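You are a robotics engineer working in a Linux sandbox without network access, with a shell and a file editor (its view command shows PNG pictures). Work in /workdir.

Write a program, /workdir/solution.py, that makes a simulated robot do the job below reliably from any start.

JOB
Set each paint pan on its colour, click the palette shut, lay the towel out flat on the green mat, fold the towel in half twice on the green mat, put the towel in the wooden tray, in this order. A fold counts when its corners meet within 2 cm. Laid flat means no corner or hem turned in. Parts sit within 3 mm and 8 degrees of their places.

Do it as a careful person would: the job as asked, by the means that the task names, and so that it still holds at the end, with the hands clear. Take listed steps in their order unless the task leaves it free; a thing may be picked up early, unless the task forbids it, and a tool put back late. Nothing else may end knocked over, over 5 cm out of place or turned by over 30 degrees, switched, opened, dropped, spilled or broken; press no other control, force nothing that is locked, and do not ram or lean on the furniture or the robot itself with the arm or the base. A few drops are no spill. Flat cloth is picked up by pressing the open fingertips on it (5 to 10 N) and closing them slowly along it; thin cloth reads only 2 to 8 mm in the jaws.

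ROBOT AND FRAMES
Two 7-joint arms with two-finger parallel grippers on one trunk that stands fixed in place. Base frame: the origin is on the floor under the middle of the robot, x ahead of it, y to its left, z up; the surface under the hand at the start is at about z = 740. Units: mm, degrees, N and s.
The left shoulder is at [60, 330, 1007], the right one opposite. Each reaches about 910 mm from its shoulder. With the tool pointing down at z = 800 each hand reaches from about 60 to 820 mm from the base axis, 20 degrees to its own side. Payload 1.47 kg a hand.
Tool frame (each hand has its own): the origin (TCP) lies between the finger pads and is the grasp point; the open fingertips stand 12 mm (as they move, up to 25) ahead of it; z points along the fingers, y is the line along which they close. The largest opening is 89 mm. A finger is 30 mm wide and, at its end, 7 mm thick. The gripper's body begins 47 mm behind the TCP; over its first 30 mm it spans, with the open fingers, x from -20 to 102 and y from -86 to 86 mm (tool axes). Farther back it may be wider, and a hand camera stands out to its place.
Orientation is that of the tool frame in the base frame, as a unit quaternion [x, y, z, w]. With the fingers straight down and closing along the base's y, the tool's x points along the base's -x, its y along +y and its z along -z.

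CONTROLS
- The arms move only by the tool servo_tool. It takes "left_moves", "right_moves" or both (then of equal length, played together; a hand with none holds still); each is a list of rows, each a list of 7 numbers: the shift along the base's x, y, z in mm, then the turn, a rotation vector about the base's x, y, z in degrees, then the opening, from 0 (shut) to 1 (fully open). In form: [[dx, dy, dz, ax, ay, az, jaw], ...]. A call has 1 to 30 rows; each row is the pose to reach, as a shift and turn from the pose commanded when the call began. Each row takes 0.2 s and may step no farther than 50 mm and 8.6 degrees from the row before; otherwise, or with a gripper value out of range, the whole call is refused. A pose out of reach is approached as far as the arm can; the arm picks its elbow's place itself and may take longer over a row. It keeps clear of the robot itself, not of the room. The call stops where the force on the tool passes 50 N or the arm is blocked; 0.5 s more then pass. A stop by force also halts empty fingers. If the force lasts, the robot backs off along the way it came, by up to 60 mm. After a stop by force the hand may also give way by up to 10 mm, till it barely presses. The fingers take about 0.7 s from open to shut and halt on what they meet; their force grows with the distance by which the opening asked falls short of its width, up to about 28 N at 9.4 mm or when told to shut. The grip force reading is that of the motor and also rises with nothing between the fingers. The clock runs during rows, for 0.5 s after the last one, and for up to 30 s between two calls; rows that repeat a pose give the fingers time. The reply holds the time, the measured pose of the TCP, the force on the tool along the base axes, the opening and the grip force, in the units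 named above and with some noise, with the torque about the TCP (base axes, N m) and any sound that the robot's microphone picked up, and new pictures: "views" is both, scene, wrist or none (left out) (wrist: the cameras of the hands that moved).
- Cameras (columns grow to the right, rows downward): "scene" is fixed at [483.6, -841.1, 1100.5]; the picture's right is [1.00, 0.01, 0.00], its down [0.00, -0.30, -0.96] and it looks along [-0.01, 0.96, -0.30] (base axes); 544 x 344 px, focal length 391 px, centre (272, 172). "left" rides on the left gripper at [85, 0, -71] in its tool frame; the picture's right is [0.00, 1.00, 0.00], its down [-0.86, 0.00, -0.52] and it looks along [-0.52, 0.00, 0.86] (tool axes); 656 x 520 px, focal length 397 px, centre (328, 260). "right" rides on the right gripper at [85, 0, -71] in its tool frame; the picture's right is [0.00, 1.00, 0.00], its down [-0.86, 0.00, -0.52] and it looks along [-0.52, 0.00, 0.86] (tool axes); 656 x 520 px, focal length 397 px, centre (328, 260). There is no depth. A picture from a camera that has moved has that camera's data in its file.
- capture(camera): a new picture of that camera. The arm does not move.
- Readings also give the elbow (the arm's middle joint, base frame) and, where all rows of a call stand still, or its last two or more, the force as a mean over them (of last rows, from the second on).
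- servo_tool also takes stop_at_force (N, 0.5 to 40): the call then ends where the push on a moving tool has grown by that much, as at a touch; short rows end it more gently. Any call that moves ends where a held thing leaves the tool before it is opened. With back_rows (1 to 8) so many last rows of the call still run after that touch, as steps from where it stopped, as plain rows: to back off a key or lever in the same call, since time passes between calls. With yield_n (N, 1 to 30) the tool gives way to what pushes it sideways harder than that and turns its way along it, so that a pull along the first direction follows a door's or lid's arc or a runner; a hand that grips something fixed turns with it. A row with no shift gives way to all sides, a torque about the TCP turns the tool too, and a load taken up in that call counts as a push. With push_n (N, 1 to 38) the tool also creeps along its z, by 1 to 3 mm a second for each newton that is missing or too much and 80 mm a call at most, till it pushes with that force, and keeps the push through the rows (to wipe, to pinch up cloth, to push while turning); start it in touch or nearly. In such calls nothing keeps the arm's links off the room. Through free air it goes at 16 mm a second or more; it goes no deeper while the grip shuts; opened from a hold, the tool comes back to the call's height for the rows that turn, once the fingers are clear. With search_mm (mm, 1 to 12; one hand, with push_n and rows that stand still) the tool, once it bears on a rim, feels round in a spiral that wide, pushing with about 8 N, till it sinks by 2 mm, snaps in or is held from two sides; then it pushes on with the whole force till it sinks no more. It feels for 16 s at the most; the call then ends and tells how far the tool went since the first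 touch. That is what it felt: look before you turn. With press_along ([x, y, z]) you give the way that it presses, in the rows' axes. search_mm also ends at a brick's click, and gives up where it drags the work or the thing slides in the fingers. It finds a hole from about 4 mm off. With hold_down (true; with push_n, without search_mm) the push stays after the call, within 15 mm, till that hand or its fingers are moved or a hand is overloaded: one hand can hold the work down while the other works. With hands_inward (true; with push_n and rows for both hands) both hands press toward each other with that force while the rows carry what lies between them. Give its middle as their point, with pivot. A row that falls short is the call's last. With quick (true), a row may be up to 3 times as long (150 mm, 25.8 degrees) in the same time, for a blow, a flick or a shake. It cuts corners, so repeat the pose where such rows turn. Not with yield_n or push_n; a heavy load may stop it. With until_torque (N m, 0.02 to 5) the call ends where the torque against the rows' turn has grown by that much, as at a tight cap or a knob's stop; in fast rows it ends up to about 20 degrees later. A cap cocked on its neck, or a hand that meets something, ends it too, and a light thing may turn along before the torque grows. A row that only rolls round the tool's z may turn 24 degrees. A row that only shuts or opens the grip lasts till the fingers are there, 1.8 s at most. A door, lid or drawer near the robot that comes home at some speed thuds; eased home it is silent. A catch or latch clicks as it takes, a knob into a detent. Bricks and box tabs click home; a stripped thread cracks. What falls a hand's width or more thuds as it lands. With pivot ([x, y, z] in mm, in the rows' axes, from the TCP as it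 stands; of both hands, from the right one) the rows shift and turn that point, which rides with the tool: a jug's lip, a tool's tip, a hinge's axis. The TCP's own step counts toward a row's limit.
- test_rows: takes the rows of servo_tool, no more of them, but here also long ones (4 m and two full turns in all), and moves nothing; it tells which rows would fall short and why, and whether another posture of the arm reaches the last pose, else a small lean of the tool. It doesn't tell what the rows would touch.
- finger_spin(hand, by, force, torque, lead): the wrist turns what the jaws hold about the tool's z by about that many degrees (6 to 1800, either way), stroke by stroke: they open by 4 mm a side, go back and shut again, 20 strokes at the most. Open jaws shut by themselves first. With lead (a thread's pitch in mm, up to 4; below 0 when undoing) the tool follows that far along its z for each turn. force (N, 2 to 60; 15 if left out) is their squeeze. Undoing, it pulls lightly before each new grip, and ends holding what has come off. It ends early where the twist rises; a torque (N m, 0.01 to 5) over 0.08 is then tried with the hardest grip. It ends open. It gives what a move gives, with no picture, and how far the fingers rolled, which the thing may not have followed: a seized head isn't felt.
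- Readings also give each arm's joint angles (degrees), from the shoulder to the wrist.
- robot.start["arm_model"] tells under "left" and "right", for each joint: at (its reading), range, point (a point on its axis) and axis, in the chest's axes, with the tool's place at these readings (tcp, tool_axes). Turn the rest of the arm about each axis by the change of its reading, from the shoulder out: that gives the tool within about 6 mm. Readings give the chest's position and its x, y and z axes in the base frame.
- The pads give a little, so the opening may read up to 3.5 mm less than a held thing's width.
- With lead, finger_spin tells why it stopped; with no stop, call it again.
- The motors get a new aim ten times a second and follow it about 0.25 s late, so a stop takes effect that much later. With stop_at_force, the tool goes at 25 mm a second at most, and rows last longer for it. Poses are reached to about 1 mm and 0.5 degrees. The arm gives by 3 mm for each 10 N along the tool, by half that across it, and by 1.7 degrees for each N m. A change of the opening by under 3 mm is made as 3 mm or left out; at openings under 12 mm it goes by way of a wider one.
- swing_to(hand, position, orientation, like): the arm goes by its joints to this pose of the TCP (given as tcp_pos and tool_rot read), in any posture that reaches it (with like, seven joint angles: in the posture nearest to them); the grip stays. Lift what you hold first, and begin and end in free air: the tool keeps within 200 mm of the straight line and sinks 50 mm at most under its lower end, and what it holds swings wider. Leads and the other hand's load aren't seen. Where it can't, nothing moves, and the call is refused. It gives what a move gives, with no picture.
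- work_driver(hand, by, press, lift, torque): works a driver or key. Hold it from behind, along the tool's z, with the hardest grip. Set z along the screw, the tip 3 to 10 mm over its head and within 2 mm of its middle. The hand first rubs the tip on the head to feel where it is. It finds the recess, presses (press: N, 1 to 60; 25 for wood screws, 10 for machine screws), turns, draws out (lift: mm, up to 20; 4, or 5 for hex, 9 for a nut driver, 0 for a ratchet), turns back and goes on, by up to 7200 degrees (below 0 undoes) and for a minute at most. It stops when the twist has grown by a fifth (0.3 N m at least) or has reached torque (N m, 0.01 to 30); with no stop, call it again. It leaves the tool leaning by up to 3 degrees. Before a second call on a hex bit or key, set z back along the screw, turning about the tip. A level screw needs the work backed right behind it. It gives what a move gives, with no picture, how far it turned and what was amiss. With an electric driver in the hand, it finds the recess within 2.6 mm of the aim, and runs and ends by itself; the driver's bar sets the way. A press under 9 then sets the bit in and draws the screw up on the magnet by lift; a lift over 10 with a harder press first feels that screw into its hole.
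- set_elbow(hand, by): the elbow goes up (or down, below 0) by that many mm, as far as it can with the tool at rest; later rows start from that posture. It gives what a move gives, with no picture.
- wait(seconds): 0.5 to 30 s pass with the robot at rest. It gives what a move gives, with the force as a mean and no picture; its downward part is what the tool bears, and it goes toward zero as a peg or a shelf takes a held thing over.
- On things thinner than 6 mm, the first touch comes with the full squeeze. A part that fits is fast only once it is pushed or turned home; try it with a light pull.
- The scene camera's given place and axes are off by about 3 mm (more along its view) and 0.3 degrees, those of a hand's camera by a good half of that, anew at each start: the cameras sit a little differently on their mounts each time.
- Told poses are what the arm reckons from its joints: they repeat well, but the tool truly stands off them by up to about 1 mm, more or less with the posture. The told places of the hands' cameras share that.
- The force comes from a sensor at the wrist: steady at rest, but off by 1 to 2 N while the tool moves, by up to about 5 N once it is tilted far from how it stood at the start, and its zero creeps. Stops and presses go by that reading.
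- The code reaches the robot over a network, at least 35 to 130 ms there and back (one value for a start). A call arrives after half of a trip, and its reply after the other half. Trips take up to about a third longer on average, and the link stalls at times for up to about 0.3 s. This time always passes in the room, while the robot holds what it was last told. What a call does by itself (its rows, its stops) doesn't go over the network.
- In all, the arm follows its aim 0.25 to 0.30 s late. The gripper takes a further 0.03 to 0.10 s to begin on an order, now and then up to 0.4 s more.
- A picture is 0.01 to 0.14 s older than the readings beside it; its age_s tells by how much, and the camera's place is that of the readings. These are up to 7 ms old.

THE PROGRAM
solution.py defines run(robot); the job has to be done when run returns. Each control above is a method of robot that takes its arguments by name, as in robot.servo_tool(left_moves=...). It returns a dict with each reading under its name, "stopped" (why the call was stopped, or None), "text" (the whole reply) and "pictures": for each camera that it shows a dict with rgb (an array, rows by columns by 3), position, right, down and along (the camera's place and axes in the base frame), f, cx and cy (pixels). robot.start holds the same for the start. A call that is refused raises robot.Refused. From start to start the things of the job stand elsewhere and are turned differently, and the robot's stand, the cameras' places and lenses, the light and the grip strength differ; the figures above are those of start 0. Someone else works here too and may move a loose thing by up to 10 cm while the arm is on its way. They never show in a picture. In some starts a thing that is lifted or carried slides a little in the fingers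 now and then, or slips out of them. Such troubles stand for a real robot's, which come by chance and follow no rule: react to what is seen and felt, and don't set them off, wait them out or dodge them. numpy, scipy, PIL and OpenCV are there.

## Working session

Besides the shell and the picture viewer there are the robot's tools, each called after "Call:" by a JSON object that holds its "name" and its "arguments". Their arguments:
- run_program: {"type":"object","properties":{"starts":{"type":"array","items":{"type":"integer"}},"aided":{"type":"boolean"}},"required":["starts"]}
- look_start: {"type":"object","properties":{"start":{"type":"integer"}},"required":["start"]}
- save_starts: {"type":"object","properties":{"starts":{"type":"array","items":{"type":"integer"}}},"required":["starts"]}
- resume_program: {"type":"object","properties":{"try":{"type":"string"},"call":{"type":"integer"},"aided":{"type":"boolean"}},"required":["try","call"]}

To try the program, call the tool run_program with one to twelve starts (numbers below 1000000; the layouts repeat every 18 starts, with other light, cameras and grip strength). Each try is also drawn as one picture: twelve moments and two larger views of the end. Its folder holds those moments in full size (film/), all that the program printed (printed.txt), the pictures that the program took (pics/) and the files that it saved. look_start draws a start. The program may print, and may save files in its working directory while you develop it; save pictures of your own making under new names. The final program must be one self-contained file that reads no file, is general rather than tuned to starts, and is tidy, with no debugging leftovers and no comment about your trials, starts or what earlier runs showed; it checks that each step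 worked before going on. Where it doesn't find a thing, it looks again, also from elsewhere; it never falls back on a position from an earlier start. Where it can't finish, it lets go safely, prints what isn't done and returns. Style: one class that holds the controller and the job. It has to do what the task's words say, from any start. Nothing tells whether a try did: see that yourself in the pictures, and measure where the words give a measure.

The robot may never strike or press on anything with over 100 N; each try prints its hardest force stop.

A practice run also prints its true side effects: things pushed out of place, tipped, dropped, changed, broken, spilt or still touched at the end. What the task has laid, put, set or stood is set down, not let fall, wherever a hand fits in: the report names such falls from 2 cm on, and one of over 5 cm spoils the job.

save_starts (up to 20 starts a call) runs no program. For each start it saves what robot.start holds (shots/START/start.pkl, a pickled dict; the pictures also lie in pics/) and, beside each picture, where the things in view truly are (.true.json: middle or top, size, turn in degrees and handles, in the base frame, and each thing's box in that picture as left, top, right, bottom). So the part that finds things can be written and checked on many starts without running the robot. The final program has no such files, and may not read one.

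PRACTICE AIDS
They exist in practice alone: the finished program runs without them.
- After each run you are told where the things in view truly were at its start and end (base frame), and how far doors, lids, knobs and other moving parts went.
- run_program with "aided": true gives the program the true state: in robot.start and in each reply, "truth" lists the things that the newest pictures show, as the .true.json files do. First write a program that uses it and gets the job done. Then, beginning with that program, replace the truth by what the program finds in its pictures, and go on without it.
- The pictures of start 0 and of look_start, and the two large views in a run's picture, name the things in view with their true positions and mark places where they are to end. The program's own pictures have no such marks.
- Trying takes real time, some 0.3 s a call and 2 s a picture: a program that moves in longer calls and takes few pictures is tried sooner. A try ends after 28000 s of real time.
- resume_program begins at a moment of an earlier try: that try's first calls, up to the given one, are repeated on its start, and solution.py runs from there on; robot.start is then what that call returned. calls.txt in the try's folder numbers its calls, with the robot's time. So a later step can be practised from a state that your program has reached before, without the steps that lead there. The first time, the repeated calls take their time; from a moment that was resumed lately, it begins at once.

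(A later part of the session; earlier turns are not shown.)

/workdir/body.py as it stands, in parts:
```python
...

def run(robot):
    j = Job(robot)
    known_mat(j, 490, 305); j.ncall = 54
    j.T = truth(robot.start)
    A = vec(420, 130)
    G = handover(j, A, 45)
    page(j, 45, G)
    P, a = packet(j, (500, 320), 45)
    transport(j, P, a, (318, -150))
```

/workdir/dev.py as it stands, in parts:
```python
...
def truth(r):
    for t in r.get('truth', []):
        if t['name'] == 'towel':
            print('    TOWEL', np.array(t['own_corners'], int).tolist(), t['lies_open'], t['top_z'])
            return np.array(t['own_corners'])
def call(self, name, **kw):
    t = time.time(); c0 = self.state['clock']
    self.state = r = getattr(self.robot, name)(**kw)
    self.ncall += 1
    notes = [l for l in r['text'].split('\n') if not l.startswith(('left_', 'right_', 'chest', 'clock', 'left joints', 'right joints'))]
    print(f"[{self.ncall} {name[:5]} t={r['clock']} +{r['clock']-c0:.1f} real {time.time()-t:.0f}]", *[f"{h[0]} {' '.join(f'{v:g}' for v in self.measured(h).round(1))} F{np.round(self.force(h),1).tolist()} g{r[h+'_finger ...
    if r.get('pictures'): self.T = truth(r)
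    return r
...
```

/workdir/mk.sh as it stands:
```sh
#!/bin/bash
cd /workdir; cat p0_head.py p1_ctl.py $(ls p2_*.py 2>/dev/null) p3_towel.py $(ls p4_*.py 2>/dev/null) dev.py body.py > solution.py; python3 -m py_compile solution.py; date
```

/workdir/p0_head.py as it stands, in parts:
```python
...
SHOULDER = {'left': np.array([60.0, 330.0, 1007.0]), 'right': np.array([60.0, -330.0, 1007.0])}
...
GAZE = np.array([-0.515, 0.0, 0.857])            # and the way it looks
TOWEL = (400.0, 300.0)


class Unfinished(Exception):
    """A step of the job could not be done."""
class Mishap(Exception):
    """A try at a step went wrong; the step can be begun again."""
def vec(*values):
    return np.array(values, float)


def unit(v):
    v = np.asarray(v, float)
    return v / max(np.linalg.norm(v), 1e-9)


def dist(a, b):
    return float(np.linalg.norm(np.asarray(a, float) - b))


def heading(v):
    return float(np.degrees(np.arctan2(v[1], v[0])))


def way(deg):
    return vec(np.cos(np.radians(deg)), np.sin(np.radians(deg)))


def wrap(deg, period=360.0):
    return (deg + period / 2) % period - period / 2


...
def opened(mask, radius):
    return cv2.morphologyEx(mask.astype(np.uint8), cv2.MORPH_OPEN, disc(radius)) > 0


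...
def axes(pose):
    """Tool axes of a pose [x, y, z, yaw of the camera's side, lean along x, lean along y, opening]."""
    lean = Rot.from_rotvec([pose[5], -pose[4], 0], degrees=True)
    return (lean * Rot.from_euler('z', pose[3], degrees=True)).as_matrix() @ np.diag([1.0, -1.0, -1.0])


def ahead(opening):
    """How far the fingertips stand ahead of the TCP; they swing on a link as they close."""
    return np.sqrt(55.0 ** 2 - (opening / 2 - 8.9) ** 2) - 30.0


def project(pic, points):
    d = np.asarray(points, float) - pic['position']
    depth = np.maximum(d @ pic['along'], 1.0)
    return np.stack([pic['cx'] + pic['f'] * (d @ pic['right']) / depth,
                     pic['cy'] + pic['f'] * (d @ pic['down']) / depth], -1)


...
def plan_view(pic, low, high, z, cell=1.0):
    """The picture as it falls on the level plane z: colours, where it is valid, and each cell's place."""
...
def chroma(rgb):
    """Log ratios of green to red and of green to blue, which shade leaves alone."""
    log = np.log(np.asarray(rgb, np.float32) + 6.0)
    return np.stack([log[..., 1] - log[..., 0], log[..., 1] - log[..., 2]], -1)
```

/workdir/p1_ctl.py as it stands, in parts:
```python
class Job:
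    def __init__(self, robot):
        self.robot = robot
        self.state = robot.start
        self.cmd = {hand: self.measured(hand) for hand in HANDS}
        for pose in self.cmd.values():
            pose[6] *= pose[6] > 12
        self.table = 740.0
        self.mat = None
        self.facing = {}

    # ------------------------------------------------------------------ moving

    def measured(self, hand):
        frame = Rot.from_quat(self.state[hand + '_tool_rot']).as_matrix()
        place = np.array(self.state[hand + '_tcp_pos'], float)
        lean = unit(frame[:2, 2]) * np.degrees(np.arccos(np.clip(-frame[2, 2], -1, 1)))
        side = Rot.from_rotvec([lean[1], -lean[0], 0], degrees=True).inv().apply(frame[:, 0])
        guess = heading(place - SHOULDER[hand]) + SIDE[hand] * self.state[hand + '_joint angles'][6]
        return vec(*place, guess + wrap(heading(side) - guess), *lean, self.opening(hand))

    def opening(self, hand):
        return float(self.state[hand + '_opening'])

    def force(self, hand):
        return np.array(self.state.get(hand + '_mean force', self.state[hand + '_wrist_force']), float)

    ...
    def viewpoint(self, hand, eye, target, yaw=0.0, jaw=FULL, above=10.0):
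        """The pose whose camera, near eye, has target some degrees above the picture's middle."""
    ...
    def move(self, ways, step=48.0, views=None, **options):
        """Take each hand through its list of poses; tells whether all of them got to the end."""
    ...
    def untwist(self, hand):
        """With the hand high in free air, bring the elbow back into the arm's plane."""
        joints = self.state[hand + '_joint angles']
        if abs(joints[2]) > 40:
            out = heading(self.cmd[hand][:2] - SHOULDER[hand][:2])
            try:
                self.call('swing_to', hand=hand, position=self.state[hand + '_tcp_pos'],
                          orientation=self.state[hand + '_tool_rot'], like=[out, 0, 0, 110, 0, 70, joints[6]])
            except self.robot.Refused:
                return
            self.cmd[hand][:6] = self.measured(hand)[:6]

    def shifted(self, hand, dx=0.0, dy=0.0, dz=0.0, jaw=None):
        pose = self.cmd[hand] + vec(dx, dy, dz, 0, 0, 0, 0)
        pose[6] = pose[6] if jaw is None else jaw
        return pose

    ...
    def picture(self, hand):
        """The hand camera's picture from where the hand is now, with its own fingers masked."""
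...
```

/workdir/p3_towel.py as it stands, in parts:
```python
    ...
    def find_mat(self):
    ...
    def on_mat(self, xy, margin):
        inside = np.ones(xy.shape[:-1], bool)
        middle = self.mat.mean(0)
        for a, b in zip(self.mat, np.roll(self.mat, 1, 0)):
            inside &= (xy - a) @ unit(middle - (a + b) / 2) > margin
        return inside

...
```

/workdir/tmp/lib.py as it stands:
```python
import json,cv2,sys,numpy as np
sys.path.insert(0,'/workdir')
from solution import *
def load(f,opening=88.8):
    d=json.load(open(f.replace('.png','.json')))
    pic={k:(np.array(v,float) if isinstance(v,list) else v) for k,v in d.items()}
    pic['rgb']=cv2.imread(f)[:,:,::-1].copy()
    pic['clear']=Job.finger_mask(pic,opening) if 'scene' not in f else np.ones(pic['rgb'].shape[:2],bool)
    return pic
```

```bash
cd /workdir && python3 - <<'E'
s=open('p0_head.py').read()
s=s.replace("TOWEL = (400.0, 300.0)\n","""WELLS, PITCH = 7, 23.0                           # the palette's row of wells
WELL, FRAME, FRAME_TOP = (21.0, 32.0), (167.0, 41.0), 11.0
SLAB, PAN_TOP, PAN_SEAT = (16.4, 27.2), 15.0, 3.5  # a pan's paint, its height, and the height of a well's floor
LID, LID_TOP = (176.0, 50.0), 19.5
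TRAY, TRAY_TOP = (250.0, 195.0), 25.0
TOWEL = (400.0, 300.0)
UP = np.array([0.0, 0.0, 1.0])
""")
s+='''

def placed(place, points):
    """Points given in the frame of a thing that stands at place = (x, y, yaw)."""
    points = np.asarray(points, float)
    return place[:2] + points[..., :1] * way(place[2]) + points[..., 1:] * way(place[2] + 90)


def border(size, middle=(0.0, 0.0), gap=1.0):
    """Points along a rectangle's sides, each with its outward normal."""
    rows = []
    for k in (0, 1):
        half = size[1 - k] / 2 - 1.5
        for run in np.linspace(-half, half, int(2 * half / gap) + 1):
            for sign in (-1, 1):
                rows.append([*np.roll([sign * size[k] / 2, run], k) + middle, *np.roll([sign, 0], k)])
    return np.array(rows, float)


def fit_edges(pic, inside, edges, guess, z, slack=(4.0, 6.0), depth=0.7):
    """The place near guess where a thing's top edges lie best on the picture, and how well they do (0 to 1).

    inside is a picture that falls by about 1 across an edge. Edges with a side wall in view count less.
    """
    inside = np.where(pic['clear'], inside, np.nan).astype(np.float32)
    outward = placed(vec(0, 0, guess[2]), edges[:, 2:])
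    facing = ((pic['position'][:2] - placed(guess, edges[:, :2])) * outward).sum(1)
    weight = np.where(facing > 0.1 * (pic['position'][2] - z), 0.35, 1.0)
    probes = np.stack([edges[:, :2] - depth * edges[:, 2:], edges[:, :2] + depth * edges[:, 2:]])
    best, shift, turn = np.array(guess, float), *slack
    for count in (int(shift / depth) + 1, 2, 2, 2):
        grid = np.stack(np.meshgrid(*[np.linspace(-shift, shift, 2 * count + 1)] * 2), -1).reshape(-1, 2)
        found = []
        for yaw in best[2] + np.linspace(-turn, turn, 7 if count > 2 else 5):
            xy = placed(vec(*best[:2], yaw), probes)[:, None] + grid[:, None]
            px = project(pic, np.concatenate([xy, np.full_like(xy[..., :1], z)], -1)).astype(np.float32) - 0.5
            inner, outer = (cv2.remap(inside, p, None, cv2.INTER_LINEAR, borderValue=np.nan) for p in px)
            counts = np.isfinite(inner - outer) * weight
            score = (np.tanh(np.nan_to_num(inner - outer)) * counts).sum(1) / (counts.sum(1) + 12)
            found.append((score.max(), *(best[:2] + grid[score.argmax()]), yaw))
        score, *best = max(found)
        best, shift, turn = np.array(best), shift / count, turn / 2.5
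    return best, score


def colour_at(pic, place, size, z):
    """The median colour of a level rectangle."""
    grid = np.stack(np.meshgrid(*(np.linspace(-s / 2, s / 2, 9) for s in size)), -1)
    px = project(pic, np.dstack([placed(place, grid), np.full((9, 9), z)])).astype(np.float32) - 0.5
    return np.median(cv2.remap(pic['rgb'], px, None, cv2.INTER_LINEAR).reshape(-1, 3), axis=0)


def boxes(mask, xy, size, slack):
    """The places of those patches of a plan view's mask that are rectangles of about this size."""
    labels, _ = ndimage.label(mask)
    cell = dist(xy[0, 0], xy[0, 1])
    found = []
    for k in np.nonzero(np.bincount(labels.ravel())[1:] * cell ** 2 > 0.5 * (size[0] - slack) * (size[1] - slack))[0]:
        points = xy[labels == k + 1].astype(np.float32)
        middle, sides, yaw = cv2.minAreaRect(points)
        if (sides[0] > sides[1]) != (size[0] > size[1]):
            sides, yaw = sides[::-1], yaw + 90
        if max(abs(np.subtract(sides, size))) < slack and len(points) * cell ** 2 > 0.7 * sides[0] * sides[1]:
            found.append(vec(*middle, yaw))
    return found
'''
open('p0_head.py','w').write(s)
E
cat > p2_paints.py <<'E'

    # ------------------------------------------------------------------ seeing the paints

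    def look_down(self, xy, height, hand='right'):
        """A picture from straight above a place."""
        if self.tips(hand)[2] < self.table + 100:
            self.move({hand: self.shifted(hand, dz=60)})
        self.move({hand: self.viewpoint(hand, vec(*xy, self.table + height), vec(*xy, self.table), above=0)},
                  views='wrist')
        self.untwist(hand)
        return self.picture(hand)

    def right_of_mat(self):
        """Places to look down on, one after another, for the things that lie to the right of the mat."""
        middle = vec(self.mat[:, 0].mean() + 70, self.mat_low[1] - 110)
        return [middle + shift for shift in ((0, 0), (-110, -130), (110, -130), (60, 110), (-150, 60))]

    def whole_view(self, pic, z, cell=1.0):
        reach = 0.8 * (pic['position'][2] - z)
        return plan_view(pic, pic['position'][:2] - reach, pic['position'][:2] + reach, z, cell)

    def fit_palette(self, pic, guess, slack=(4.0, 2.0), skip=0):
        """The palette's place, from the edges of its white frame; its first wells may be left out."""
        edges = [border(FRAME, gap=2.0)] + [border(WELL, (PITCH * (k - WELLS // 2), 0), 2.0) * (1, 1, -1, -1)
                                           for k in range(WELLS)]
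        edges = np.concatenate(edges)
        edges = edges[edges[:, 0] > PITCH * (skip - WELLS / 2) - 5]
        white = np.log(pic['rgb'].min(2) + 25.0) / 0.6
        return fit_edges(pic, white, edges, guess, self.table + FRAME_TOP, slack)

    def find_palette(self, pic):
        rgb, seen, xy = self.whole_view(pic, self.table + FRAME_TOP, 1.5)
        white = np.where(seen, rgb.min(2), np.median(rgb.min(2)[seen]))
        grid = np.stack(np.meshgrid(*[np.arange(-92, 93, 1.5)] * 2, indexing='ij'), -1)
        found = []
        for yaw in np.arange(0, 180, 3):
            along, across = abs(grid @ way(yaw)), abs(grid @ way(yaw + 90))
            frame = (along < FRAME[0] / 2) & (across < FRAME[1] / 2)
            frame &= ~((across < WELL[1] / 2) & (abs(wrap(along, PITCH)) < WELL[0] / 2) & (along < WELLS * PITCH / 2))
            rest = (along < FRAME[0] / 2 + 4) & (across < FRAME[1] / 2 + 5) & ~frame
            match = cv2.filter2D(white, -1, (frame / frame.sum() - rest / rest.sum()).astype(np.float32))
            found.append((match.max(), *xy.reshape(-1, 2)[match.argmax()], yaw))
        place, score = self.fit_palette(pic, np.array(max(found)[1:]))
        print('palette', place.round(1), round(score, 2))
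        if score < 0.25:
            return None
        near = 90.0 if self.palette is None else self.palette[2]
        return vec(*place[:2], near + wrap(place[2] - near, 180))

    def well(self, k):
        return vec(*placed(self.palette, (PITCH * (k - WELLS // 2), 0)), self.palette[2])

    @staticmethod
    def fit_pan(pic, guess, z, slack=(3.0, 9.0)):
        """A pan's place from the edges of its paint, how well they fit, and the paint's colour."""
        colour = colour_at(pic, guess, (8, 16), z)
        apart = np.linalg.norm(pic['rgb'] - colour.astype(np.float32), axis=-1)
        place, score = fit_edges(pic, -np.minimum(apart / 50, 1.5), border(SLAB), guess, z, slack)
        return place, score, colour_at(pic, place, (10, 20), z)

    def find_pans(self, pic, around=None):
        """The pans off the palette: even patches of the right size, with a white rim round them."""
        z = self.table + PAN_TOP
        rgb, seen, xy = (self.whole_view(pic, z, 0.7) if around is None else
                         plan_view(pic, around[:2] - 60, around[:2] + 60, z, 0.7))
        smooth = cv2.GaussianBlur(rgb, (0, 0), 1.0)
        steep = np.sqrt(sum(cv2.Sobel(smooth, -1, *d) ** 2 for d in ((0, 1), (1, 0))).sum(2)) / 8
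        pans = []
        for level in (14, 9, 6, 4):
            for guess in boxes(opened(seen & (steep < level), 2), xy, np.subtract(SLAB, 3), 4.5):
                local = placed(vec(0, 0, -self.palette[2]), guess[:2] - self.palette[:2])
                if (abs(local) < np.divide(FRAME, 2) - 4).all() and around is None:
                    continue
                if all(dist(guess[:2], pan[0][:2]) > 10 for pan in pans):
                    place, score, colour = self.fit_pan(pic, guess, z)
                    rim = self.rim_light(pic, place, z) / (colour.min() + 10)
                    print('pan', place.round(1), round(score, 2), colour, round(rim, 2), level)
                    if score > 0.35 and rim > 1.0:
                        pans.append((place, colour))
        return pans

    @staticmethod
    def rim_light(pic, place, z):
        ring = placed(place, border(np.add(SLAB, 1.6))[:, :2])
        px = project(pic, np.column_stack([ring, np.full(len(ring), z - 0.7)])).astype(np.float32) - 0.5
        return float(np.median(cv2.remap(pic['rgb'], px[None], None, cv2.INTER_LINEAR).min(2)))

    def unlike(self, colour, k):
        """How far a paint's hue is from that of a well; glare makes paint paler but leaves its hue."""
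        paint, mark = (c / self.white - (c / self.white).mean() for c in (colour, self.marks[k]))
        if np.linalg.norm(mark) < 0.08:
            return np.linalg.norm(paint) / 0.08
        return dist(unit(paint), unit(mark)) / 0.35 + max(0.0, 0.1 - np.linalg.norm(paint)) / 0.03

    def find_lid(self, pic):
        z = self.table + LID_TOP
        rgb, seen, xy = self.whole_view(pic, z)
        for guess in boxes(opened(seen & (self.teal(cv2.blur(rgb, (3, 3))) > 0.5), 6), xy, np.add(LID, 4), 16):
            place, score = self.fit_lid(pic, guess, z, (9.0, 3.0))
            print('lid', guess.round(1), place.round(1), round(score, 2))
            if score > 0.25:
                return place
        return None

    def teal(self, rgb):
        """About 1 on the lid and 0 on the table, the mat and whatever is white."""
        tint = chroma(rgb) - chroma(self.white)
        return np.clip(np.minimum((tint[..., 0] - 0.1) / 0.4, (0.11 - tint[..., 1]) / 0.14), 0, 1)

    def fit_lid(self, pic, guess, z, slack):
        return fit_edges(pic, 1.5 * self.teal(pic['rgb']), border(LID, gap=2.0), guess, z, slack, 1.0)

    def survey_palette(self):
        """Find the palette and look at it from close by; returns that picture."""
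        spots = self.right_of_mat()
        for spot in spots if self.palette is None else [None] + spots:
            place = self.palette if spot is None else self.find_palette(self.look_down(spot, 430))
            if place is not None:
                pic = self.look_down(place[:2] - (15, 0), 230)
                place = self.find_palette(pic)
            if place is not None:
                self.palette = place
                return pic
        raise Unfinished('the palette was not found')

    def read_marks(self):
        """Note the colour in each empty well, and the frame's white."""
        pic = self.survey_palette()
        self.marks = [colour_at(pic, self.well(k), (8, 16), self.table + PAN_SEAT) for k in range(WELLS)]
        strip = vec(*placed(self.palette, (0, (FRAME[1] + WELL[1]) / 4)), self.palette[2])
        self.white = colour_at(pic, strip, (150, 1), self.table + FRAME_TOP)
        print('marks', np.array(self.marks).tolist(), self.white)

    def locate_pans(self, wells):
        """Where the loose pans for these wells are; as many of them as can be found."""
        pans = []
        for spot in self.right_of_mat():
            pans += [pan for pan in self.find_pans(self.look_down(spot, 400))
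                     if all(dist(pan[0][:2], other[0][:2]) > 12 for other in pans)]
            cost = np.array([[min(self.unlike(pan[1], k), 3.0) for pan in pans] for k in wells])
            found = {wells[a]: pans[b][0] for a, b in zip(*optimize.linear_sum_assignment(cost)) if cost[a, b] < 1.5}
            print(cost.round(1))
            if len(found) == len(wells):
                break
        return found

    # ------------------------------------------------------------------ the pans and the lid

    def holding(self, place, z, hold):
        """The right hand's pose that brings the thing in it to a place, with the fingertips at the height z."""
        yaw = place[2] - hold[2]
        return self.pose('right', placed(vec(*place[:2], yaw), -hold[:2]), z, yaw, lean=placed(vec(0, 0, yaw), hold[3:]))

    def hold_on(self, place):
        """How a thing at this place sits in the right hand: its place and the tool's lean, in the hand's frame."""
        pose = self.measured('right')
        back = vec(0, 0, -pose[3])
        tips = pose[:3] + axes(pose)[:, 2] * ahead(self.cmd['right'][6])
        return vec(*placed(back, place[:2] - tips[:2]), wrap(place[2] - pose[3], 180), *placed(back, self.cmd['right'][4:6]))

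    def lower(self, pose, force):
        """Feel the right hand's way down to a pose; returns how far above it the hand met something."""
        self.move({'right': pose}, step=3.0, stop_at_force=force)
        return self.measured('right')[2] - pose[2] + 0.3 * max(0.0, self.force('right')[2] - force)

    def grasp(self, xy, z, yaw, width):
        """From above, take a thing of this width between the right hand's fingertips."""
        jaw = width + 10
        if not self.move({'right': [self.pose('right', xy, z + 22, yaw, jaw), self.pose('right', xy, z, yaw, jaw)]},
                         step=10, stop_at_force=6):
            raise Mishap('something is in the way of the fingers')
        rise = ahead(width) - ahead(jaw)
        self.move({'right': [self.shifted('right', dz=rise, jaw=jaw), self.shifted('right', dz=rise, jaw=width - 12)]})
        self.check_grip(width)

    def check_grip(self, width):
        if not width - 5 < self.opening('right') < width + 2.5:
            raise Mishap('the fingers do not hold it')

    def release(self, width, rise=45.0):
        self.move({'right': [self.shifted('right', dz=0.5, jaw=width + 9), self.shifted('right', dz=rise, jaw=width + 9)]},
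                  step=25)
E
cat > tmp/t2.py <<'E'
import sys; sys.path.insert(0,'tmp')
from lib import *
import time
j=Job.__new__(Job); j.table=740.; j.palette=None
for n in ('002','003','004','007'):
    pic=load(f'runs/002_start0/pics/{n}_right.png'); t=time.time()
    print(n,pic['position'])
    p=j.find_palette(pic); j.palette=p
    if n=='002':
        j.marks=[colour_at(pic,j.well(k),(8,16),743.5) for k in range(7)]
        j.white=colour_at(pic,vec(*placed(j.palette,(0,18.2)),j.palette[2]),(150,1),751); print(j.marks,j.white)
    t1=time.time(); P=j.find_pans(pic); t2=time.time()
    print(np.array([[j.unlike(p[1],k) for p in P] for k in range(7)]).round(1).T)
    j.find_lid(pic); print('time',t1-t,t2-t1,time.time()-t2)
E
sed -i 's/        self.mat = None/        self.mat = self.palette = None/' p1_ctl.py; ./mk.sh; python3 tmp/t2.py
```

```text
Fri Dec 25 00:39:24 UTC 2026
002 [ 393.2 -127.9 1055.1]
palette [ 464.8 -109.1   90.2] 0.77
[array([58., 58., 64.]), array([ 86., 139.,  98.]), array([ 74., 109., 187.]), array([124.,  93., 173.]), array([194.,  87.,  87.]), array([231., 146.,  86.]), array([235., 212.,  98.])] [245. 248. 255.]
pan [ 460.6 -228.8  122.7] 0.48 [220. 190.  60.] 2.71 14
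pan [520.2 -85.7 178.1] 0.52 [103. 138. 219.] 1.69 14
pan [ 530.4 -195.1  102.2] 0.56 [ 80. 141.  93.] 1.96 14
pan [350.6  81.7   0. ] 0.54 [ 74. 116. 106.] 1.02 4
pan [374.8 105.8  90.3] 0.37 [ 75. 119. 109.] 1.19 4
pan [375.   58.4  90.1] 0.34 [ 74. 116. 106.] 1.12 4
pan [499.6 106.   90.3] 0.29 [ 78. 123. 113.] 1.16 4
[[6.2 3.6 5.7 5.4 2.3 1.2 0.1]
 [4.  4.2 0.  2.1 5.3 5.6 5.7]
 [2.3 0.  4.2 5.3 5.1 4.5 3.6]
 [1.5 1.7 2.8 4.5 5.6 5.3 4.7]
 [1.6 1.7 2.8 4.5 5.6 5.3 4.8]]
time 0.3206794261932373 0.265871524810791 0.011120080947875977
003 [ 483.7 -108.9  986.2]
palette [ 465.  -109.6   90.2] 0.85
pan [338.1  61.1 180. ] 0.42 [ 75. 119. 108.] 0.98 14
pan [ 461.3 -229.3  122.5] 0.62 [204. 174.  55.] 2.61 14
pan [521.  -86.  178.5] 0.56 [ 87. 128. 218.] 2.23 14
pan [ 531.4 -196.1  102.5] 0.56 [ 74. 130.  85.] 2.26 14
pan [ 584.5 -138.8   84. ] 0.49 [235. 140.  64.] 2.98 14
pan [614.  -45.1 100.2] 0.49 [226. 126. 128.] 1.4 14
pan [338.   61.1   0. ] 0.42 [ 75. 119. 108.] 0.98 9
pan [338.   61.1   0. ] 0.42 [ 75. 118. 108.] 0.96 6
pan [338.1  61.1   0. ] 0.42 [ 75. 119. 108.] 0.96 4
[[5.7 3.7 5.7 5.4 2.3 1.2 0.1]
 [4.5 4.1 0.  2.1 5.4 5.7 5.7]
 [2.1 0.1 4.2 5.3 5.1 4.5 3.6]
 [6.3 4.4 5.7 5.  1.2 0.1 1.2]
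 [4.3 5.1 5.4 4.2 0.  1.2 2.4]]
time 0.24663853645324707 0.20116400718688965 0.007150173187255859
004 [ 482.3 -108.9  925.3]
palette [ 465.2 -109.3   90.2] 0.89
pan [ 461.3 -229.3  122.5] 0.68 [184. 156.  49.] 2.53 14
pan [521.5 -85.6 179.6] 0.59 [ 84. 119. 201.] 2.19 14
pan [ 585.2 -138.5   84. ] 0.53 [221. 130.  58.] 2.1 14
[[5.2 3.7 5.7 5.4 2.3 1.2 0.1]
 [4.  4.2 0.  2.1 5.3 5.6 5.7]
 [6.  4.5 5.7 5.  1.2 0.1 1.2]]
time 0.18941998481750488 0.07655668258666992 0.003437519073486328
007 [ 575.6 -136.7  996.1]
palette [ 464.4 -109.5   90.1] 0.8
pan [ 460.7 -230.1  122.7] 0.59 [205. 177.  57.] 2.69 14
pan [521.3 -86.1 178.7] 0.61 [ 71. 111. 197.] 2.55 14
pan [ 531.5 -195.9  102.7] 0.65 [ 73. 129.  85.] 2.29 14
pan [ 584.8 -138.9   84.2] 0.58 [211. 127.  61.] 2.87 14
pan [614.3 -44.3  99.6] 0.5 [215. 137. 149.] 1.32 14
pan [ 639.9 -125.6   75.5] 0.63 [60. 61. 66.] 2.21 14
pan [ 678.5 -186.2   36.4] 0.64 [ 97.  67. 139.] 2.09 14
pan [649.7 -56.4 164.5] 0.28 [161. 158. 153.] 0.62 9
pan [ 737.4 -164.3  111. ] 0.34 [118. 117. 125.] 0.66 9
pan [ 737.4 -164.3  111.3] 0.34 [118. 117. 125.] 0.66 6
pan [683.3 -94.9 164. ] 0.25 [136. 140. 154.] 1.03 4
[[5.7 3.7 5.7 5.4 2.3 1.2 0.1]
 [4.4 4.1 0.  2.2 5.4 5.7 5.7]
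 [2.1 0.  4.2 5.3 5.1 4.5 3.6]
 [5.5 4.5 5.7 5.  1.2 0.1 1.2]
 [3.2 5.3 5.2 4.  0.3 1.5 2.7]
 [0.1 7.6 3.7 4.4 8.  8.5 8.7]
 [2.4 5.3 2.2 0.1 4.2 4.9 5.4]]
time 0.23819780349731445 0.257004976272583 0.009312152862548828
```

```bash
cd /workdir && python3 - <<'E'
s=open('p0_head.py').read()
s=s.replace("slack=(4.0, 6.0), depth=0.7):","slack=(4.0, 6.0), depth=0.7, wall=0.0):")
s=s.replace("""    inside is a picture that falls by about 1 across an edge. Edges with a side wall in view count less.
""","""    inside is a picture that falls by about 1 across an edge. Where a side is in view, its edge counts less;
    for a thing of one colour, wall is the height of that side, and its lower edge is taken.
""")
s=s.replace("""    weight = np.where(facing > 0.1 * (pic['position'][2] - z), 0.35, 1.0)
""","""    weight = np.where(facing > 0.1 * (pic['position'][2] - z), 1.0 if wall else 0.35, 1.0)
    level = (z - wall * (facing > 0))[:, None]
""")
s=s.replace("np.full_like(xy[..., :1], z)], -1)","level + 0 * xy[..., :1]], -1)")
open('p0_head.py','w').write(s)
s=open('p2_paints.py').read()
s=s.replace("rim = self.rim_light(pic, place, z) / (colour.min() + 10)","rim = self.rim_light(pic, place, z)")
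s=s.replace("round(rim, 2), level)","round(rim), level)").replace("if score > 0.35 and rim > 1.0:","if score > 0.35 and rim > max(1.12 * colour.min(), 0.45 * self.white.min()):")
s=s.replace("guess, z, slack, 1.0)","guess, z - 1, slack, 1.0, LID_TOP - 2)")
s+='''
    def rest_height(self, xy):
        """The height of what a small thing stands on: the table, the mat, or the edge between them."""
        return self.table + sum(self.on_mat(np.asarray(xy[:2]), margin) for margin in (-8, 8))

    def seat(self, place, z, hold, short, offsets):
        """Lower what the right hand holds into its place, trying a little to the sides where it meets a rim."""
        for offset in offsets:
            pose = self.holding(vec(*placed(place, offset), place[2]), z, hold)
            above = pose + vec(0, 0, short + 7, 0, 0, 0, 0)
            self.move({'right': [self.shifted('right', dz=3 * any(offset)), above, above]}, step=12)
            self.check_grip(self.gripped)
            error = (self.measured('right') - above) * (1, 1, 0, 1, 0, 0, 0)
            self.move({'right': above - error})
            left = self.lower(pose - error - vec(0, 0, 1.5, 0, 0, 0, 0), 4) - 1.5
            print('seat', offset, error.round(1), round(left, 1))
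            self.check_grip(self.gripped)
            if left < short:
                return
        raise Mishap('it does not go in')

    def put_back(self, pose):
        """After a mishap: set down what the right hand may still hold where it was taken, and draw the hand up."""
        if self.cmd['right'][6] < self.gripped - 5 < self.opening('right'):
            pose = vec(*pose[:6], self.cmd['right'][6])
            self.move({'right': [self.shifted('right', dz=pose[2] + 28 - self.cmd['right'][2]), pose + vec(0, 0, 28, 0, 0, 0, 0)]})
            self.lower(pose, 4)
        self.release(self.gripped)

    def set_pan(self, k, place, filled):
        """Take the pan at a place by its ends and set it into its well."""
        out = heading(place[:2] - SHOULDER['right'][:2]) + 50
        place = vec(*place[:2], out + wrap(place[2] - out, 180))
        rest, self.gripped = self.rest_height(place), 30.0
        hover = self.pose('right', place[:2], rest + 58, place[2], 40)
        self.move({'right': [self.shifted('right', dz=max(0, hover[2] - self.cmd['right'][2])), hover]}, views='wrist')
        place, score, colour = self.fit_pan(self.picture('right'), place, rest + PAN_TOP)
        print('near', k, place.round(1), round(score, 2), colour)
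        if score < 0.25:
            raise Mishap('the pan is not where it was seen')
        aside = 4.5 * ((k - 1 in filled) - (k + 1 in filled))
        self.grasp(placed(place, (aside, 0)), rest + 7.5, place[2], self.gripped)
        self.taken = self.cmd['right'].copy()
        hold, high = self.hold_on(place), self.table + 35
        self.move({'right': [self.shifted('right', dz=high - rest - 7.5), self.holding(self.well(k), high, hold)]},
                  step=[30, 40], views='wrist')
        self.check_grip(self.gripped)
        pic = self.picture('right')
        place, score, colour = self.fit_pan(pic, self.well(k), self.measured('right')[2] - self.cmd['right'][2] + high + PAN_TOP - 7.5)
        palette, fit = self.fit_palette(pic, self.palette, skip=k)
        print('held', place.round(1), round(score, 2), colour, 'palette', palette.round(1), round(fit, 2), hold.round(1), self.hold_on(place).round(1))
        if fit < 0.3 or score < 0.25:
            raise Mishap('the pan or its well is not where it should be')
        self.palette = palette
        self.seat(self.well(k), self.table + PAN_SEAT + 7.5, self.hold_on(place), 3.8,
                  [(0, 0), (1.2, 0), (-1.2, 0), (0, 1.2), (0, -1.2), (2.4, 0), (-2.4, 0)])
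        self.release(self.gripped)

    def wells_filled(self, pic):
        """The wells in which the pan of their colour sits."""
        filled = set()
        for k in range(WELLS):
            z = self.table + PAN_SEAT + PAN_TOP
            place, score, colour = self.fit_pan(pic, self.well(k), z, (2.0, 4.0))
            rim = self.rim_light(pic, place, z)
            print('well', k, (place - self.well(k)).round(1), round(score, 2), colour, rim, round(self.unlike(colour, k), 1))
            if (score > 0.35 and rim > 0.6 * self.white.min() and dist(place[:2], self.well(k)[:2]) < 2.5
                    and self.unlike(colour, k) < 1.0):
                filled.add(k)
        return filled

    def fill_palette(self):
        self.read_marks()
        filled = set()
        for _ in range(8):
            places = self.locate_pans([k for k in range(WELLS) if k not in filled])
            for k in sorted(places):
                try:
                    self.set_pan(k, places[k], filled)
                    filled.add(k)
                except Mishap as mishap:
                    print('MISHAP', mishap)
                    self.put_back(self.taken)
                    break
            filled &= self.wells_filled(self.survey_palette())
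            if len(filled) == WELLS:
                return
        raise Unfinished('not every pan is in its well')

    def put_lid_on(self):
        for spot in self.right_of_mat():
            place = self.find_lid(self.look_down(spot - (0, 80), 400))
            if place is not None:
                break
        else:
            raise Unfinished('the lid was not found')
        out = heading(place[:2] - SHOULDER['right'][:2]) + 30
        place = vec(*place[:2], out + wrap(place[2] - out, 180))
        rest, self.gripped = self.rest_height(place), LID[1]
        self.move({'right': self.pose('right', placed(place, (15, 0)), rest + 65, place[2], 62)}, views='wrist')
        place, score = self.fit_lid(self.picture('right'), place, rest + LID_TOP, (5.0, 3.0))
        print('lid near', place.round(1), score)
        if score < 0.25:
            raise Mishap('the lid is not where it was seen')
        self.grasp(placed(place, (15, 0)), rest + 8, place[2], self.gripped)
        self.taken = self.cmd['right'].copy()
        hold, high, sights = self.hold_on(place), self.table + 39, []
        self.move({'right': self.shifted('right', dz=high - rest - 8)}, step=30)
        for side in (-66, 66):
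            beside = vec(*placed(self.palette, (0, side)), self.palette[2])
            self.move({'right': self.holding(beside, high, hold)}, step=40, views='wrist')
            self.check_grip(self.gripped)
            pic = self.picture('right')
            palette, fit = self.fit_palette(pic, self.palette, skip=3)
            place, score = self.fit_lid(pic, beside, self.measured('right')[2] - self.cmd['right'][2] + high + LID_TOP - 8, (5.0, 3.0))
            print('held', place.round(1), round(score, 2), 'palette', palette.round(1), round(fit, 2), hold.round(1), self.hold_on(place).round(1))
            if fit < 0.2 or score < 0.25:
                raise Mishap('the lid or the palette is not where it should be')
            sights.append(palette)
        self.palette = np.mean(sights, axis=0)
        self.seat(self.palette, self.table + PAN_SEAT + 8, self.hold_on(place), 5.0,
                  [(0, 0), (1.3, 0), (-1.3, 0), (0, 1.3), (0, -1.3), (2.6, 0), (-2.6, 0)])
        self.release(self.gripped)

    def press_lid(self):
        for along in (0, -55, 55):
            point = placed(self.palette, (along, 0))
            top = self.table + PAN_SEAT + LID_TOP
            self.move({'right': [self.pose('right', point, top + 25, jaw=14), self.pose('right', point, top + 10, jaw=14)]})
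            print('touch', self.lower(self.pose('right', point, top - 3), 3) - 3)
            for push in (12, 24, 35):
                self.move({'right': [self.cmd['right']] * 5}, push_n=push)
                print(self.state['text'])
            self.move({'right': self.shifted('right', dz=25)})
            self.move({'right': self.pose('right', point, top + 6)})
            print('touch', self.lower(self.pose('right', point, top - 3), 3) - 3)
            self.move({'right': self.shifted('right', dz=25)})
'''
open('p2_paints.py','w').write(s)
s=open('p1_ctl.py').read()
s=s.replace("        self.facing = {}\n","        self.facing = {}\n        self.taken, self.gripped = self.cmd['right'], 30.0\n")
open('p1_ctl.py','w').write(s)
s=open('dev.py').read()
s=s.replace("if r.get('pictures'): self.T = truth(r)","if r.get('pictures') and not getattr(self, 'quiet', 0): self.T = truth(r)")
s+='''
def parts(j):
    for t in j.state.get('truth', []):
        if t['name'] in ('paint pan', 'palette lid', 'pocket palette'): print('   TRUE', t['name'], t['centre'], t['yaw'], t['tilt'], t['foot_top_z'])
'''
open('dev.py','w').write(s)
open('body.py','w').write('''
def run(robot):
    j = Job(robot); j.quiet = 1
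    j.find_mat()
    j.fill_palette(); parts(j)
    j.put_lid_on()
    j.press_lid()
    j.look_down(j.palette[:2], 250); parts(j)
''')
E
./mk.sh
```

```text
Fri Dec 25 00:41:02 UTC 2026
```

Call:
{"name": "run_program", "arguments": {"starts": [0], "aided": true}}

```text
start 0: the program ran to its end; ended at 244 s after 156 calls; force stops 0; side effects: none; picture: runs/048_start0/film.png
truly, at the start (base frame, mm): pocket palette middle [465.0, -110.0, 745.0], turned -90.0 degrees; paint pan middle [521.0, -86.0, 747.0], turned -2.0 degrees; paint pan middle [461.0, -230.0, 747.0], turned 122.0 degrees; paint pan middle [640.0, -126.0, 747.0], turned -105.0 degrees; paint pan middle [531.0, -196.0, 747.0], turned -78.0 degrees; paint pan middle [614.0, -45.0, 747.0], turned 100.0 degrees; paint pan middle [585.0, -139.0, 747.0], turned -96.0 degrees; paint pan middle [679.0, -187.0, 747.0], turned -143.0 degrees; palette lid middle [585.0, -259.0, 750.0], turned -178.0 degrees; towel middle [754.0, -119.0, 758.0], its own corners [[761.0, -69.0, 754.0], [821.0, -216.0, 741.0], [757.0, -147.0, 772.0], [662.0, -9.0, 741.0]], 26% lying open; green mat top [490.0, 305.0, 742.0], turned 90.0 degrees; cloth tray top [318.0, -150.0, 745.0], turned -90.0 degrees; wooden tray middle [318.0, -150.0, 752.0], turned -90.0 degrees
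truly, at the end (base frame, mm): pocket palette middle [471.0, -105.0, 745.0], turned -90.0 degrees; paint pan middle [471.0, -127.0, 752.0], turned 90.0 degrees; paint pan middle [471.0, -174.0, 752.0], turned -90.0 degrees; paint pan middle [471.0, -82.0, 752.0], turned 90.0 degrees; paint pan middle [471.0, -58.0, 752.0], turned -90.0 degrees; palette lid middle [471.0, -105.0, 755.0], turned -90.0 degrees; towel middle [753.0, -119.0, 757.0], its own corners [[761.0, -69.0, 754.0], [821.0, -216.0, 741.0], [731.0, -160.0, 755.0], [662.0, -9.0, 741.0]], 27% lying open; green mat top [490.0, 305.0, 742.0], turned 90.0 degrees; cloth tray top [318.0, -150.0, 745.0], turned -90.0 degrees; wooden tray middle [318.0, -150.0, 752.0], turned -90.0 degrees
.0005], [0.0, 1.0, 0.0001], [-0.0005, -0.0001, 1.0]]
[150 servo t=235.3 +1.7 real 3] r 469.5 -50.3 789 90.1 0.3 0.3 15.6 F[-8.2,-5.5,33.0] g4 q[44,20,-10,-60]
clock: 235.3
left_tcp_pos: [418.9, 279.7, 1163.6]
left_tool_rot: [0.955, -0.003, 0.296, 0.0]
left_wrist_force: [-0.5, -0.6, -0.9]
left_mean force: [-0.62, -0.44, -0.83]
left_wrist_torque: [0.07, -0.14, 0.05]
left_opening: 88.8
left_finger_force: 0.1
left_joint angles: [0.3, -47.6, 6.9, 136.7, 1.8, 56.6, 5.6]
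left_elbow: [-121.0, 324.0, 1243.0]
right_tcp_pos: [469.5, -50.3, 789.0]
right_tool_rot: [0.707, 0.708, 0.004, 0.0]
right_wrist_force: [-8.0, -5.1, 35.5]
right_mean force: [-8.17, -5.48, 33.03]
right_wrist_torque: [-0.33, 0.44, -0.06]
right_opening: 15.6
right_finger_force: 3.7
right_joint angles: [44.9, 20.9, -10.8, 122.7, 6.6, 36.6, -60.5]
right_elbow: [175.0, -229.0, 1261.9]
right joints allow a turn about the tool's z of: [270.0, -160.0]
chest position: [-0.5, 0.1, 1006.9]
chest axes: [[1.0, 0.0, 0.0007], [0.0, 1.0, 0.0], [-0.0007, 0.0, 1.0]]
[151 servo t=236.3 +1.0 real 2] r 465.6 -52.9 794.5 90.2 -0 0.2 14 F[-0.2,0.2,-0.2] g0 q[45,19,-10,-60] stopped in row 1 (right hand): the held thing left the tool; the commanded pose is now the measured one
[152 servo t=237.2 +0.9 real 1] r 465.5 -52.9 794.5 90.2 -0 0.2 14 F[-0.1,0.2,-0.2] g0 q[45,19,-10,-60]
[153 servo t=238.5 +1.3 real 2] r 465.6 -53 789.6 90.2 0 0 14 F[-0.1,0.4,0.5] g0 q[44,20,-10,-60] stopped in row 3 (right hand): the force on the tool changed by as much as was asked; the commanded pose now lies on the row's line, as far along as the tool got
touch 1.6328279788745022
[154 servo t=239.3 +0.8 real 1] r 465.4 -53.6 814.5 90.2 -0 0.2 14 F[-0.2,0.0,-0.1] g0 q[44,16,-10,-59]
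[155 servo t=240.4 +1.1 real 1] r 465.6 -53.5 874 90.2 0 0 14 F[-0.3,0.0,-0.3] g0 q[44,10,-11,-57]
[156 servo t=243.6 +3.2 real 5] r 430.2 -108.5 885.9 0 31 0 88.8 F[-0.4,-0.5,0.6] g0 q[37,-11,-4,79]
   TRUE pocket palette [471.0, -105.0, 745.0] -90.0 0 [740.0, 751.0]
   TRUE paint pan [471.0, -127.0, 752.0] 90.0 0 [745.0, 760.0]
   TRUE paint pan [471.0, -36.0, 752.0] 91.0 0 [745.0, 760.0]
   TRUE paint pan [471.0, -174.0, 752.0] -90.0 0 [745.0, 760.0]
   TRUE paint pan [470.0, -151.0, 752.0] -89.0 0 [745.0, 760.0]
   TRUE paint pan [471.0, -82.0, 752.0] 90.0 0 [745.0, 760.0]
   TRUE paint pan [471.0, -58.0, 752.0] -90.0 0 [745.0, 760.0]
   TRUE paint pan [471.0, -105.0, 752.0] -90.0 0 [745.0, 760.0]
   TRUE palette lid [471.0, -105.0, 755.0] -90.0 0 [745.0, 765.0]
```

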